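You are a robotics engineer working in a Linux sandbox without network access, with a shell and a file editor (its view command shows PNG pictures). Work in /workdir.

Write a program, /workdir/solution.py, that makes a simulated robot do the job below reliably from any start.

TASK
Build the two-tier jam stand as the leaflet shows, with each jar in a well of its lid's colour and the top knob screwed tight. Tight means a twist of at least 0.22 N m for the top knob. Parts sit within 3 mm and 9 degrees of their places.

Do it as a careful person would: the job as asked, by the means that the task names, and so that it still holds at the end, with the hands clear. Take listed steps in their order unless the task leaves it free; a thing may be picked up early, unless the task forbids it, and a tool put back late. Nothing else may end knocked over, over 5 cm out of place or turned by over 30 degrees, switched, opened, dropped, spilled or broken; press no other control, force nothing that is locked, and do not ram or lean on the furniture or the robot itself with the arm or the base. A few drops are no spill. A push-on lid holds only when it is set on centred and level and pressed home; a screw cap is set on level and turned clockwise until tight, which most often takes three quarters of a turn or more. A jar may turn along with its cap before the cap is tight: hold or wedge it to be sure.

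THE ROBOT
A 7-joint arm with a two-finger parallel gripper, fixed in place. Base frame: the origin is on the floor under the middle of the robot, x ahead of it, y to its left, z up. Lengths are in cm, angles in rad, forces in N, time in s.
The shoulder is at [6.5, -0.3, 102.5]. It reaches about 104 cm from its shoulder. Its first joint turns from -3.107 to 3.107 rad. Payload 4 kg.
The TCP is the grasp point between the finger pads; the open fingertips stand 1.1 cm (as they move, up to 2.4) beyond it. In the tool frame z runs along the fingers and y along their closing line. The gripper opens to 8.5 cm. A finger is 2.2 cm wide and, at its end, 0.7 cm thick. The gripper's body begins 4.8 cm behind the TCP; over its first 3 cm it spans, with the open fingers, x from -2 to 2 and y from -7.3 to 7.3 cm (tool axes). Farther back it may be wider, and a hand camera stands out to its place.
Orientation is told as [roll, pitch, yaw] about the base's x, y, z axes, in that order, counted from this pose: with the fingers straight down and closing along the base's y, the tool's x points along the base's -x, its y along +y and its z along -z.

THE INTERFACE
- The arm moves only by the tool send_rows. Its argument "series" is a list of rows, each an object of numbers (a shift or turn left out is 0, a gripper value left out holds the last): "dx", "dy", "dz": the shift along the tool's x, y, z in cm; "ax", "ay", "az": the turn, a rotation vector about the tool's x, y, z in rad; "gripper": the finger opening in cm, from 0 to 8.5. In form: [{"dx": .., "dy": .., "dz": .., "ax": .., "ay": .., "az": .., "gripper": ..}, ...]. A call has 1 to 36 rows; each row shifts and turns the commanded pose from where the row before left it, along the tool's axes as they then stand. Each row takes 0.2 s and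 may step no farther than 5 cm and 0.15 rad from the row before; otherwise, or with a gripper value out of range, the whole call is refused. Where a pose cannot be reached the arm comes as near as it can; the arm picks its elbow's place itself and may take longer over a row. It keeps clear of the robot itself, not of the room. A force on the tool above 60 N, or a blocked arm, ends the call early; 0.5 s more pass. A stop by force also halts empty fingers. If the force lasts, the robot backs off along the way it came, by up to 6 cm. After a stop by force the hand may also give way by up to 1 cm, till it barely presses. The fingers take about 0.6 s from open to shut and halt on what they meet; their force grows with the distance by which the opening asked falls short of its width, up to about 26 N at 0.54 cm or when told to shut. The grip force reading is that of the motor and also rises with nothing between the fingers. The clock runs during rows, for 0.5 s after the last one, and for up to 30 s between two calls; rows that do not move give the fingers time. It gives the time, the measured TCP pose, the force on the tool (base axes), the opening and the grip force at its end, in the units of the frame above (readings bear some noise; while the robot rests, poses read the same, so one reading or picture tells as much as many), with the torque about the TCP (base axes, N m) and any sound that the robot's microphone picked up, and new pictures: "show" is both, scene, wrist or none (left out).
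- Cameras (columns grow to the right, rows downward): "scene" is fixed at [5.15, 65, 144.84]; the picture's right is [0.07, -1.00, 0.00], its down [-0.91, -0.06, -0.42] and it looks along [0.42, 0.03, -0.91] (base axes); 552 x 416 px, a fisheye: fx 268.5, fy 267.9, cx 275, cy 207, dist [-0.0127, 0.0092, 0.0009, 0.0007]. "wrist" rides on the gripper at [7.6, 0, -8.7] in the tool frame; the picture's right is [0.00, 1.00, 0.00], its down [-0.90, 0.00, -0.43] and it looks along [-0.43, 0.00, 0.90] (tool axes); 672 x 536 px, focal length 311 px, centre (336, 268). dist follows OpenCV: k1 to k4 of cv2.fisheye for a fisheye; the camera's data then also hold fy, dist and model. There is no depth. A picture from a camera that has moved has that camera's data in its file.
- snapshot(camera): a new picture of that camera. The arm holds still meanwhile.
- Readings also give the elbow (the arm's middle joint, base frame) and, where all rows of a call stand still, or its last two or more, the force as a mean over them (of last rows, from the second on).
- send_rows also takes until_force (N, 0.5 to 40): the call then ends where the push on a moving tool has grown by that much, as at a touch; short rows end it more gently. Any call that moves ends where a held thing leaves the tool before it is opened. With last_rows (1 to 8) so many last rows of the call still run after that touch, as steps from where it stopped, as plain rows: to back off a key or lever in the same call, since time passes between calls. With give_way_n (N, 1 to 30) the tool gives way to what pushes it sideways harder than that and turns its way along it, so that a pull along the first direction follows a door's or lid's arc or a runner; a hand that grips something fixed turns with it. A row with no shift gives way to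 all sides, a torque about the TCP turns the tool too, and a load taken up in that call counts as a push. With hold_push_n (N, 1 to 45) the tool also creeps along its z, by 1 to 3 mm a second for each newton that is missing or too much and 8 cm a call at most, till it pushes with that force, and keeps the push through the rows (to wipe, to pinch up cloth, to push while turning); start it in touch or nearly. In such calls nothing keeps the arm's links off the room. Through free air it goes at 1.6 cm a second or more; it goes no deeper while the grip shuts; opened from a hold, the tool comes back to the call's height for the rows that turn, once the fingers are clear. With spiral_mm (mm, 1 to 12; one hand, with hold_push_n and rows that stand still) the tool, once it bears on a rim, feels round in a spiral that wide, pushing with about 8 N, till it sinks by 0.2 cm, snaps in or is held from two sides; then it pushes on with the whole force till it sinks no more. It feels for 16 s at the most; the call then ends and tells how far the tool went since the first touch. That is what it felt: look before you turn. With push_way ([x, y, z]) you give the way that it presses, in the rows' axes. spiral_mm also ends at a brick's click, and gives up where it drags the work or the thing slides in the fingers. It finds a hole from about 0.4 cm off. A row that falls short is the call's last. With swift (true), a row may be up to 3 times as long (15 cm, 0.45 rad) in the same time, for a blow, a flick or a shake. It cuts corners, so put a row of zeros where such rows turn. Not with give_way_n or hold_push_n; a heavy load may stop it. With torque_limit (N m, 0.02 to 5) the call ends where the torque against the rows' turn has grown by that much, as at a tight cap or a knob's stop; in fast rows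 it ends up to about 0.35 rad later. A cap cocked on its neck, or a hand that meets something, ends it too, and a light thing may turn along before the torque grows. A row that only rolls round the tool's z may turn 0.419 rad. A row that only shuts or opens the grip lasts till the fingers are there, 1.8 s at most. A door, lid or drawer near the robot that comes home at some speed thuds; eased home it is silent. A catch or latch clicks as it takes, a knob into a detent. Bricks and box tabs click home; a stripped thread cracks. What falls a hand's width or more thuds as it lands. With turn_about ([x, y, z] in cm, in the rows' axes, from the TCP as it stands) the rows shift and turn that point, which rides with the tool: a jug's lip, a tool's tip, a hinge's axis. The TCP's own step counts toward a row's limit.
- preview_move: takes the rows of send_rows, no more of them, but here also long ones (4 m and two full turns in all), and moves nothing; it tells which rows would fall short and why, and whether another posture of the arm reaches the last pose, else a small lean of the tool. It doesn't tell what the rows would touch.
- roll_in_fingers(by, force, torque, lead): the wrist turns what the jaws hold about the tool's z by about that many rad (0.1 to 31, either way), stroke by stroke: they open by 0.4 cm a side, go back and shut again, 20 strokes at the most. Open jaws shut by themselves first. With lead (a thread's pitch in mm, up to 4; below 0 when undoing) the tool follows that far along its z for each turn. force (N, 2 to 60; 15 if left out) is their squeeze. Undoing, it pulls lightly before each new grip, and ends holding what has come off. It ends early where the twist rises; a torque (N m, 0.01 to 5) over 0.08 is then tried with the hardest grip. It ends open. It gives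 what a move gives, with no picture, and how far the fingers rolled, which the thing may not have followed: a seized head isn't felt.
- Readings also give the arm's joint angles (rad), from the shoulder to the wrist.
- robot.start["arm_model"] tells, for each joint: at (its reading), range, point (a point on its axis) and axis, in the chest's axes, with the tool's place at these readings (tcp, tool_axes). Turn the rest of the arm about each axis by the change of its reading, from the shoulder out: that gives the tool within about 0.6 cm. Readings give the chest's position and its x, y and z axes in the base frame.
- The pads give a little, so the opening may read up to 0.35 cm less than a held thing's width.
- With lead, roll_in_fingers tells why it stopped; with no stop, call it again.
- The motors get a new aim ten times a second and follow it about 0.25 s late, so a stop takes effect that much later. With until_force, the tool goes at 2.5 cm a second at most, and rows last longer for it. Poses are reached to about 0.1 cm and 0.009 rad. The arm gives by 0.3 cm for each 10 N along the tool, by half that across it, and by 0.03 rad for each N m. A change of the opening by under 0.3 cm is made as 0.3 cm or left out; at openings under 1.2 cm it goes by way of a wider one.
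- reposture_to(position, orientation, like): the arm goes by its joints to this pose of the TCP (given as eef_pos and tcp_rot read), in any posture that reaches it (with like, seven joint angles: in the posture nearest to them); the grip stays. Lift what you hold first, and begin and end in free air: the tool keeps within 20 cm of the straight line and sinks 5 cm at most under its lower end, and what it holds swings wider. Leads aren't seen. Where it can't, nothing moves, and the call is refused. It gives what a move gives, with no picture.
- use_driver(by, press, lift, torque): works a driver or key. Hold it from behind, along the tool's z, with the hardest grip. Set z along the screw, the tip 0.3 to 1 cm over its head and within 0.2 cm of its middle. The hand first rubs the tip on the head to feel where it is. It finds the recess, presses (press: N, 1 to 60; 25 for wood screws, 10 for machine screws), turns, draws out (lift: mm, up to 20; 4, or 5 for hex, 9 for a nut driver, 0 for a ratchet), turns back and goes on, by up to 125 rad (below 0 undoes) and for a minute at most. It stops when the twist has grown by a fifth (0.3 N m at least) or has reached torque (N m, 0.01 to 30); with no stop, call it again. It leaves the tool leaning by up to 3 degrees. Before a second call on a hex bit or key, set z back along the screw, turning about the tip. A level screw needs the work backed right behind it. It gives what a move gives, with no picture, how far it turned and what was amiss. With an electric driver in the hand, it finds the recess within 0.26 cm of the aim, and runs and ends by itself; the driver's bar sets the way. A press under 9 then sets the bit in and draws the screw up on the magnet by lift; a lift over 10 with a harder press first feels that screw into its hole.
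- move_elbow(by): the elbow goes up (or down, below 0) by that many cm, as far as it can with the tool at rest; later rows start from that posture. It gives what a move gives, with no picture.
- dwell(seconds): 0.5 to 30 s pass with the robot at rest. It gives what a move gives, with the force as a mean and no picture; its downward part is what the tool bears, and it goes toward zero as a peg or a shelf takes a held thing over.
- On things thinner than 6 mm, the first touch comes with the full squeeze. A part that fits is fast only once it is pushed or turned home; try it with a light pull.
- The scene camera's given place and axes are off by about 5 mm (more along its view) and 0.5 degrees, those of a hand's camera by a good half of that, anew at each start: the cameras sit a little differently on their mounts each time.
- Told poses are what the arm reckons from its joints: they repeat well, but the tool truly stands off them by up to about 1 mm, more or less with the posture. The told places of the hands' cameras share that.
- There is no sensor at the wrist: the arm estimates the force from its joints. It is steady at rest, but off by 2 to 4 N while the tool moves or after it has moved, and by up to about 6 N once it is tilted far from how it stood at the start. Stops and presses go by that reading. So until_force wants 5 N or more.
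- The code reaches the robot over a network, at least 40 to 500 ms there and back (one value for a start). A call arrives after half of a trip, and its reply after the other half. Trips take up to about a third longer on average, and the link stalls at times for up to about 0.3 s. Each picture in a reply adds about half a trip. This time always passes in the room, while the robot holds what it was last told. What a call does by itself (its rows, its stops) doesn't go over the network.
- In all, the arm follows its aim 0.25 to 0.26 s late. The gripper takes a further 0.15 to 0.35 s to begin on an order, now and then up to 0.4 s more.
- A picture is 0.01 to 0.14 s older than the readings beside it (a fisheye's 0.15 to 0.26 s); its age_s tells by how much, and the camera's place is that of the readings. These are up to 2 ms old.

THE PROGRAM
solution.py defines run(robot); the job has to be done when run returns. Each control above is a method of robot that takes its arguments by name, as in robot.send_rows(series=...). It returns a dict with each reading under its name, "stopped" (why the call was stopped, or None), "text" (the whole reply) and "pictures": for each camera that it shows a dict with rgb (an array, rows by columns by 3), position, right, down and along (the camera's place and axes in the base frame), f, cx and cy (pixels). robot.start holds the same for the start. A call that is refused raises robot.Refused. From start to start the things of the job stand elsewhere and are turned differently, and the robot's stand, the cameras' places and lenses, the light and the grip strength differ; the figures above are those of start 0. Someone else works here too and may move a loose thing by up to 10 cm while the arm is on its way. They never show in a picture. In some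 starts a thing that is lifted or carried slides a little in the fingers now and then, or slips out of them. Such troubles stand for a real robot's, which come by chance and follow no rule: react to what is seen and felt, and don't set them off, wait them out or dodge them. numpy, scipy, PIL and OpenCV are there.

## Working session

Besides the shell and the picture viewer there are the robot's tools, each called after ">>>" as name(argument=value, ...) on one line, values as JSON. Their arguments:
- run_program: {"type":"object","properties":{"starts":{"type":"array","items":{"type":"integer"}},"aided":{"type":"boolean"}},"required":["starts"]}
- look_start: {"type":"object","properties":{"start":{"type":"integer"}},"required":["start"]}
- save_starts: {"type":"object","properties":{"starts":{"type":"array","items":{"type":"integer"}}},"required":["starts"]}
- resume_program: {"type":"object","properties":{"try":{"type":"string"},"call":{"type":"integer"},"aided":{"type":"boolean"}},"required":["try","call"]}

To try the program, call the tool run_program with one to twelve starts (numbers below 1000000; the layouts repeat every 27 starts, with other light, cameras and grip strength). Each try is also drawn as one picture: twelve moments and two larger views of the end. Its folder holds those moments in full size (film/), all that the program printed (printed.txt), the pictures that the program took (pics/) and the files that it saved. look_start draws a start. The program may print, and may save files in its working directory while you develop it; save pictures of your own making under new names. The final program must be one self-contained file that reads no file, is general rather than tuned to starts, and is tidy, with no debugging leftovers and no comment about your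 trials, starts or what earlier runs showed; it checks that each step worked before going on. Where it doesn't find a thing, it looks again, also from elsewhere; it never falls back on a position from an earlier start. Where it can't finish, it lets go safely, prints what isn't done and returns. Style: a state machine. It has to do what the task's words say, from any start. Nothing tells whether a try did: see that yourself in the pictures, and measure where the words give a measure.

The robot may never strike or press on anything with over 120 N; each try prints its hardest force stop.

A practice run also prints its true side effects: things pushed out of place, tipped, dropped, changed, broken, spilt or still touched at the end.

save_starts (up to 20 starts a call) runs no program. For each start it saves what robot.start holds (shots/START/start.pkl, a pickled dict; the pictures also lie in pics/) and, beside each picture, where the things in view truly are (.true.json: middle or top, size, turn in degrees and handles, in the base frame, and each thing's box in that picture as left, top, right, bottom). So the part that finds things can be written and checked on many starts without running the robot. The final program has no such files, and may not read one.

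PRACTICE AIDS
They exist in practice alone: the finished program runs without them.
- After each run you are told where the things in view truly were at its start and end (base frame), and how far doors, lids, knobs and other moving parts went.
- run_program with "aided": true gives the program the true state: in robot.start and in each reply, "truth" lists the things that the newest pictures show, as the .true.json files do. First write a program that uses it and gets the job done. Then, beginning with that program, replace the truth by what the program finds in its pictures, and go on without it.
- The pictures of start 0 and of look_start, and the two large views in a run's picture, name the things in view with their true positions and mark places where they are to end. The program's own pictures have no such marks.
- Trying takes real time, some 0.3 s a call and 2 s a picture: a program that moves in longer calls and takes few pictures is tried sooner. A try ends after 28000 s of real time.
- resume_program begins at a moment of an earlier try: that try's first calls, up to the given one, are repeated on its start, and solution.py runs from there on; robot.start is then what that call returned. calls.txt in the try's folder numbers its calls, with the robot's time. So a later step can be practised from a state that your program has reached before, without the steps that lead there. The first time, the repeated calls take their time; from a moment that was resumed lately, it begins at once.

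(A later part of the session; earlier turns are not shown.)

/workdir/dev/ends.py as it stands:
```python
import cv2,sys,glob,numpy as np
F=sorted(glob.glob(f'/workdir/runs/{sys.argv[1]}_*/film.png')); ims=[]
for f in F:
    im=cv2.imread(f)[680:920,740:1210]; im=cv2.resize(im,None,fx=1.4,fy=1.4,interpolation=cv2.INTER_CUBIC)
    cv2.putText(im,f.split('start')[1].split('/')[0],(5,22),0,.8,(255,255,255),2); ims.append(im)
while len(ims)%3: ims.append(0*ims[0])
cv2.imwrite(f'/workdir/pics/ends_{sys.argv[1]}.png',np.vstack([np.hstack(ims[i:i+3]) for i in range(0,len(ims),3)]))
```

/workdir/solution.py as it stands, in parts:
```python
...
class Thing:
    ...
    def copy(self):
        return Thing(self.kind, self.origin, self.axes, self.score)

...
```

```bash
cd /workdir && md5sum solution.py keep/solution_v25.py && python dev/ends.py 040 && cat > /tmp/off40.py <<'EOF'
import numpy as np
# large(x,y,yaw) | small | red | orange | purple
D='''196|48.7 45.0 -118|48.7 45.0 152|44.6 37.3 52.7 52.7 56.3 40.9 41.0 49.1|51.1 36.7 57.0 47.5 46.2 53.4 40.4 42.5|44.3 47.4 46.3 40.7 51.0 49.3 53.0 42.6
199|22.1 43.0 63|22.0 42.9 -26|26.0 50.7 29.7 38.9 14.4 46.9 18.1 35.2|24.7 34.7 30.3 45.6 13.8 40.3|24.2 47.4 19.9 38.4 17.5 45.1 26.5 40.8
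201|58.9 30.7 -75|58.9 30.7 -72|61.1 22.3 56.6 39.1 67.3 32.9 50.5 28.4|54.7 23.2 63.2 38.2 51.4 35.0 66.5 26.4|57.5 35.4 63.6 32.2 60.5 26.0 54.1 29.1
203|42.9 51.1 -51|42.8 51.1 40|48.4 44.4 37.3 57.7 49.5 56.6 36.2 45.6|34.2 52.0 51.5 50.3 43.8 59.8 42.0 42.5|46.6 54.3 39.6 55.0 46.1 47.2 39.0 47.9
205|35.1 45.9 -129|35.1 45.9 52|29.6 39.2 40.6 52.5 28.3 51.4 41.8 40.3|26.5 45.0 43.8 46.7 34.1 54.5 35.9 37.3|38.1 49.7 32.1 41.9 31.1 48.9 39.0 42.8
206|50.6 34.3 41|50.6 34.4 130|44.1 28.6 56.3 27.8 57.2 40.0 44.9 40.9|41.9 34.9 59.3 33.7 50.1 25.7|54.3 37.5 53.8 30.6 47.4 38.2 46.8 31.2
207|49.3 30.6 -145|49.3 30.6 36|44.3 37.7 56.4 35.6 54.4 23.4 42.3 25.6|40.8 32.1 50.7 39.2 47.8 22.0 57.9 29.1|53.3 33.5 46.4 34.6 52.2 26.6 45.3 27.7
209|43.7 38.3 -137|43.8 38.3 -47|37.4 32.3 50.0 44.2 49.7 31.9 37.8 44.6|52.4 38.0 43.9 47.0 35.0 38.5 43.5 29.7|47.3 41.7 40.1 34.8 40.3 42.0 47.1 34.6
210|45.6 42.2 -13|45.6 42.2 -100|43.6 33.7 54.1 40.2 37.2 44.2 47.5 50.7|41.0 49.6 50.2 34.8 52.9 46.8 38.3 37.6|50.4 41.3 44.7 37.2 46.4 47.1 40.6 43.1
212|46.5 36.7 134|46.5 36.8 44|40.3 30.7 40.5 43.1 52.8 42.8 52.5 30.5|55.2 36.5 37.9 36.9 46.3 28.1|50.0 40.2 42.8 33.3 49.9 33.2 43.0 40.4
213|48.3 44.3 47|48.3 44.3 -131|42.0 50.2 54.7 38.4 54.2 50.7 42.4 37.9|57.0 44.7 39.7 44.0 48.7 35.7|44.6 47.5 51.6 48.0 45.1 40.6 52.0 41.0
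215|47.5 45.6 -27|47.5 45.6 154|39.7 49.4 55.2 41.6 51.3 53.4 43.7 37.9|55.7 48.4 39.3 42.8 44.7 53.8 50.2 37.4|43.0 47.9 45.2 41.2 49.6 50.0 51.9 43.4'''
for l in D.split('\n'):
    s,L,S,R,O,P=[np.array(x.split(),float) for x in l.split('|')]; out=[]
    for T,J,r,a in((L,R,8.7,0),(L,O,8.7,45),(S,P,5.0,0)):
        W=T[0]+1j*T[1]+r*np.exp(1j*np.radians(T[2]+a+90*np.arange(4)))
        out+=[abs(W-z).min() for z in J[::2]+1j*J[1::2]]
    print(int(s[0]),len(out),'jars, largest offset %.2f cm'%max(out),'tier turn %d deg'%((S[2]-L[2]+45)%90-45))
EOF
python /tmp/off40.py; grep -n -i -E "torque|TIGHT" solution.py
```

```text
7a2fd6ef71347f55c9fa6a6b0233bc90  solution.py
7a2fd6ef71347f55c9fa6a6b0233bc90  keep/solution_v25.py
196 12 jars, largest offset 0.14 cm tier turn 0 deg
199 11 jars, largest offset 0.21 cm tier turn 1 deg
201 12 jars, largest offset 0.16 cm tier turn 3 deg
203 12 jars, largest offset 0.20 cm tier turn 1 deg
205 12 jars, largest offset 0.16 cm tier turn 1 deg
206 11 jars, largest offset 0.17 cm tier turn -1 deg
207 12 jars, largest offset 0.13 cm tier turn 1 deg
209 12 jars, largest offset 0.16 cm tier turn 0 deg
210 12 jars, largest offset 0.13 cm tier turn 3 deg
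212 11 jars, largest offset 0.15 cm tier turn 0 deg
213 11 jars, largest offset 0.14 cm tier turn 2 deg
215 12 jars, largest offset 0.16 cm tier turn 1 deg
1955:                      "RELEASE CHECK THREAD TIGHTEN INSPECT RECOVER GIVE_UP DONE")
1965:TIGHT, TIGHT_ENOUGH = 0.4, 0.3  # the knob's twist in N m; the lesser one is for pads that slip at the greater
2148:            return State.TIGHTEN
2155:            print("The stand is built, with each jar in its well and the knob tight.")
2338:        arm.send(raised(placings(self.load, knob, arm.pose[3] - np.linspace(0, 0.9, 9)), -0.1), torque_limit=TIGHT)
2344:        return State.TIGHTEN
2348:        torque = TIGHT if self.visits[State.TIGHTEN] * SWEEP < WHOLE_THREAD else TIGHT_ENOUGH
2349:        reply = self.robot.roll_in_fingers(by=angle, lead=PITCH * np.sign(angle), torque=torque, force=25)
2353:    def tighten(self):
2354:        """Screws the knob down by one sweep; it is tight once it sits on the washer and stands the twist."""
2422:                  "the knob is not tight": self.twists < 2,
```

View /workdir/pics/ends_040.png

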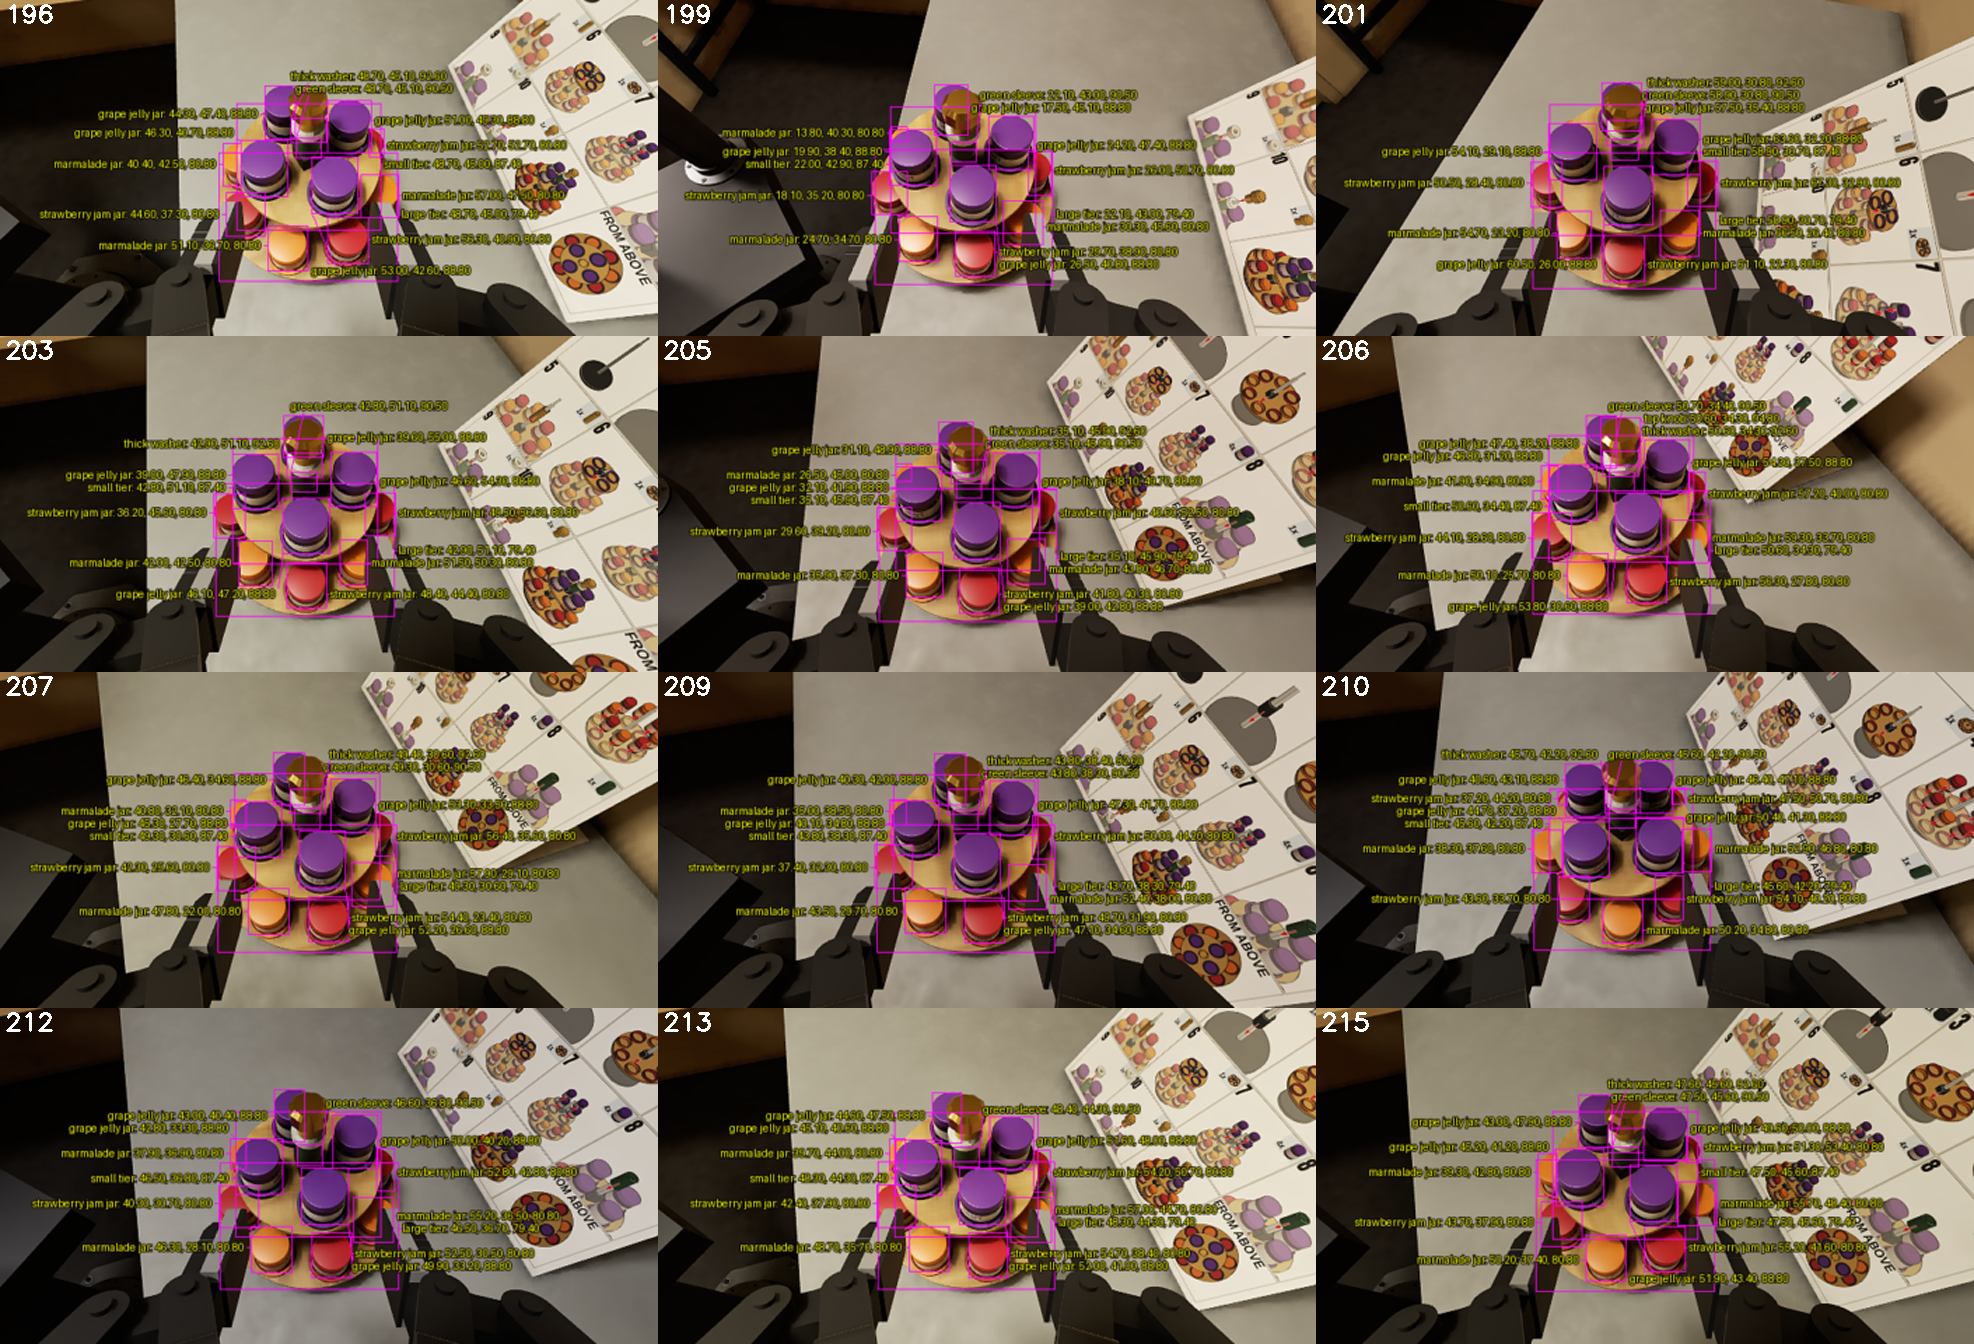

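```bash
cd /workdir && python - <<'EOF'
import cv2,glob,numpy as np
rows=[]
for s in (199,206,212,213):
    F=sorted(f for f in glob.glob(f'runs/040_start{s}/pics/*') if f.endswith(('.png','.jpg')) and 'wrist' in f)
    print(s,len(F),F[-4:])
    ims=[]
    for f in F[-4:]:
        im=cv2.imread(f)[60:440,126:546].copy()
        cv2.putText(im,f'{s} '+f.split('/')[-1][:4],(5,22),0,.7,(255,255,255),2); ims.append(im)
    rows.append(np.hstack(ims))
cv2.imwrite('pics/inspect_040.png',np.vstack(rows))
EOF
sed -n 2345,2375p solution.py
```

```text
199 143 ['runs/040_start199/pics/653_wrist.png', 'runs/040_start199/pics/657_wrist.png', 'runs/040_start199/pics/660_wrist.png', 'runs/040_start199/pics/663_wrist.png']
206 125 ['runs/040_start206/pics/552_wrist.png', 'runs/040_start206/pics/557_wrist.png', 'runs/040_start206/pics/559_wrist.png', 'runs/040_start206/pics/561_wrist.png']
212 140 ['runs/040_start212/pics/643_wrist.png', 'runs/040_start212/pics/647_wrist.png', 'runs/040_start212/pics/649_wrist.png', 'runs/040_start212/pics/651_wrist.png']
213 133 ['runs/040_start213/pics/606_wrist.png', 'runs/040_start213/pics/610_wrist.png', 'runs/040_start213/pics/612_wrist.png', 'runs/040_start213/pics/614_wrist.png']

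    def twist(self, angle):
        """Turns the knob, and tells whether it stopped at the full twist."""
        torque = TIGHT if self.visits[State.TIGHTEN] * SWEEP < WHOLE_THREAD else TIGHT_ENOUGH
        reply = self.robot.roll_in_fingers(by=angle, lead=PITCH * np.sign(angle), torque=torque, force=25)
        self.arm.read(reply, True)
        return "twist" in (reply["stopped"] or "")

    def tighten(self):
        """Screws the knob down by one sweep; it is tight once it sits on the washer and stands the twist."""
        world, arm = self.world, self.arm
        knob = world.on_stand(KNOB)
        self.job = Job(knob, knob, world.stand[0])
        pose = self.job.grips([azimuth(knob.origin) + SWEEP / 2], [0.0])[0]
        arm.grip(self.job.width + TAKING_PLAY + 0.2)
        if np.linalg.norm(arm.point - pose[:3]) > 1.0:
            self.swing(perch(pose))
            if self.stand_is_gone(self.picture()):
                return State.FIND_STAND
            self.go(raised(pose, 2.5))
            if world.refit_knob(self.picture(), knob) < 0.3:
                return State.CHECK
        arm.follow([pose])
        resists = self.twist(SWEEP)
        seen = world.refit_knob(self.picture(), knob) > 0.3
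        seated = seen and knob.origin[2] < seat(KNOB) + 0.5
        self.twists = self.twists + 1 if resists and seated else 0
        if not seen:
            arm.follow([raised(arm.pose, 3.5)], 2.0)
        elif resists and not seated:
            self.twist(-1.0)
```

View /workdir/pics/inspect_040.png

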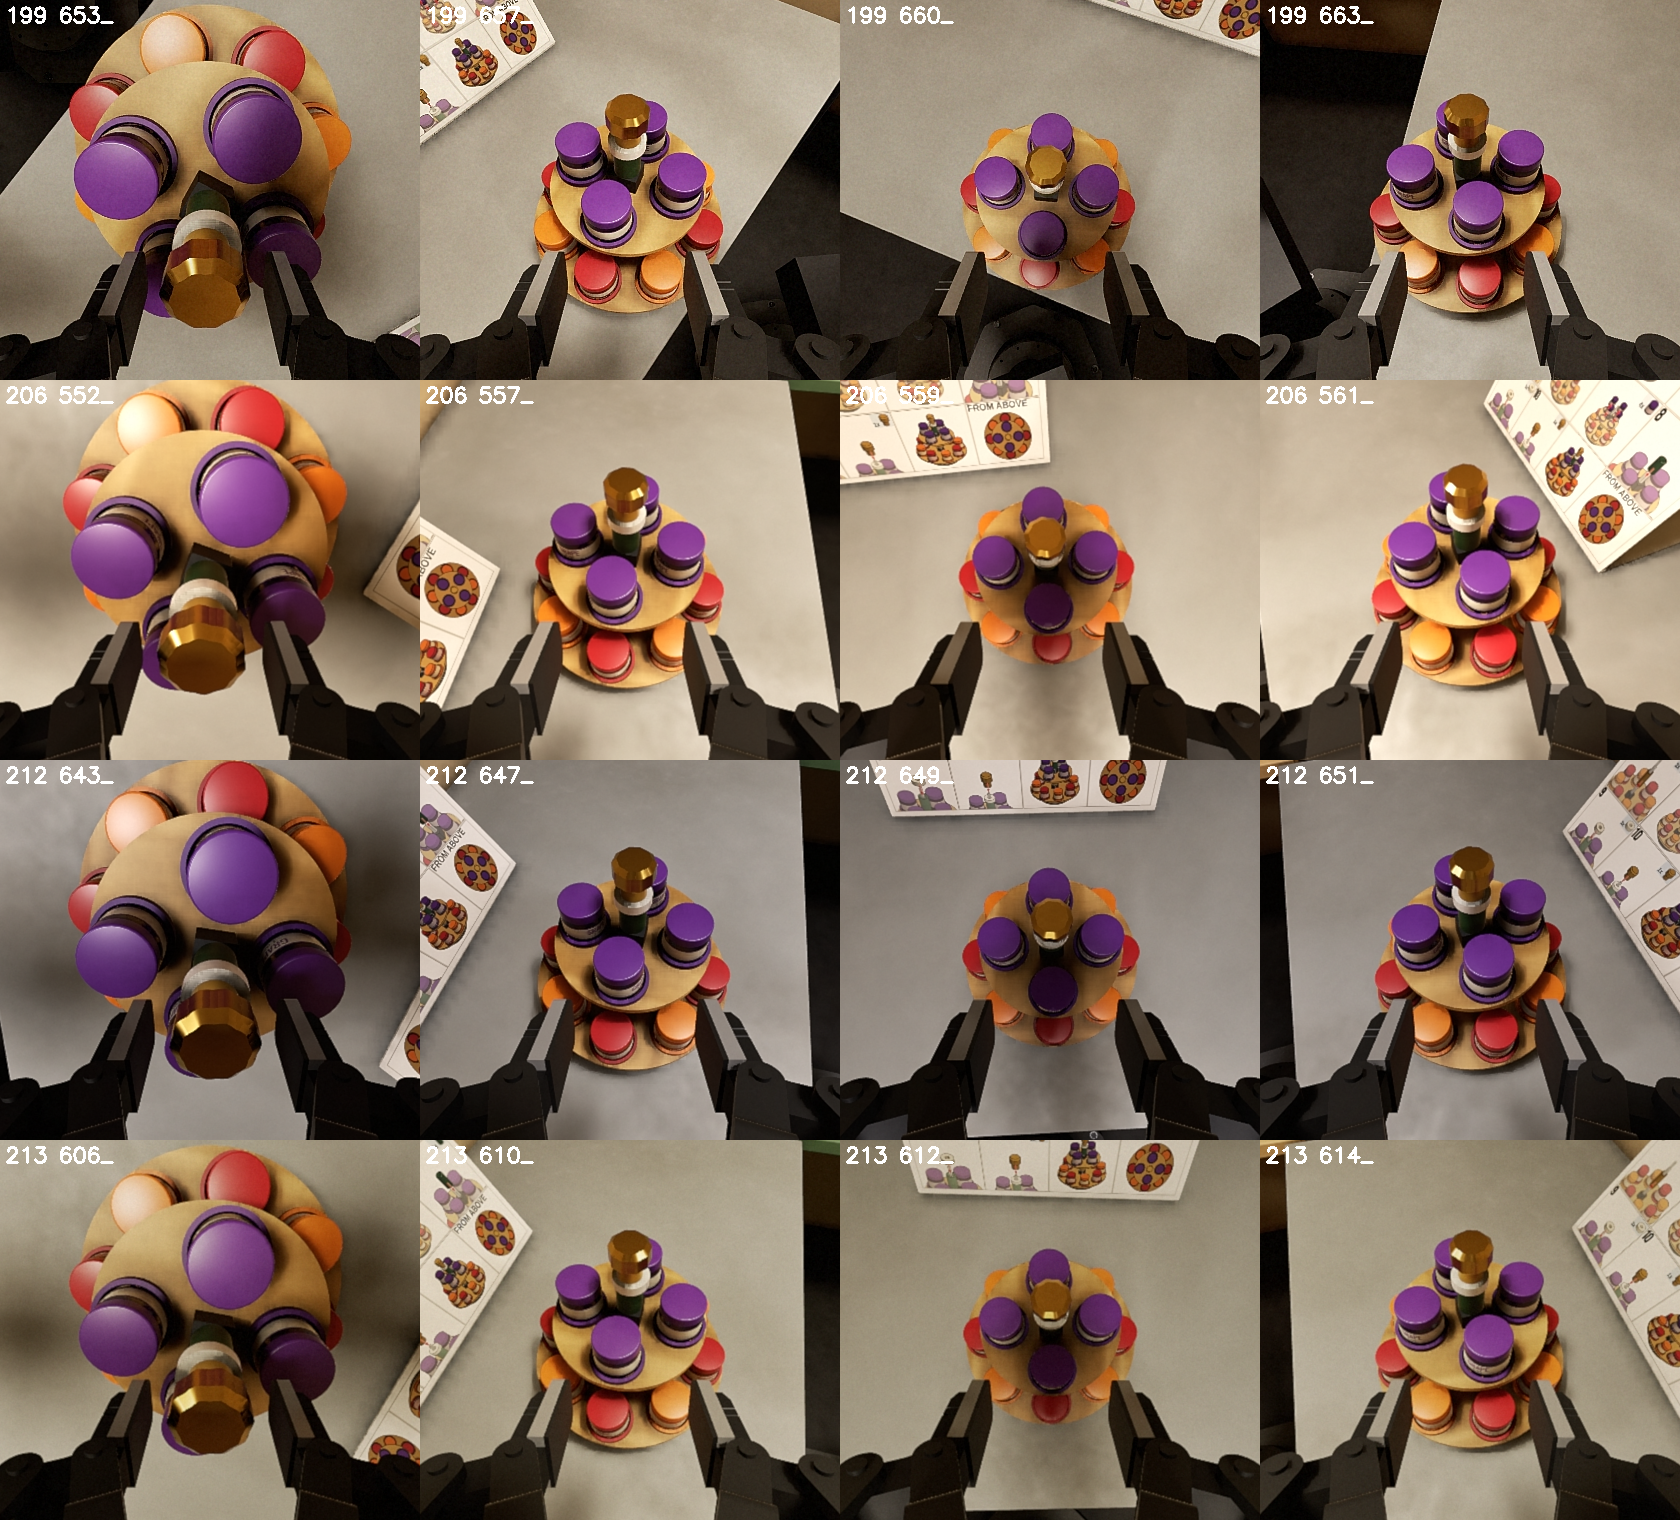

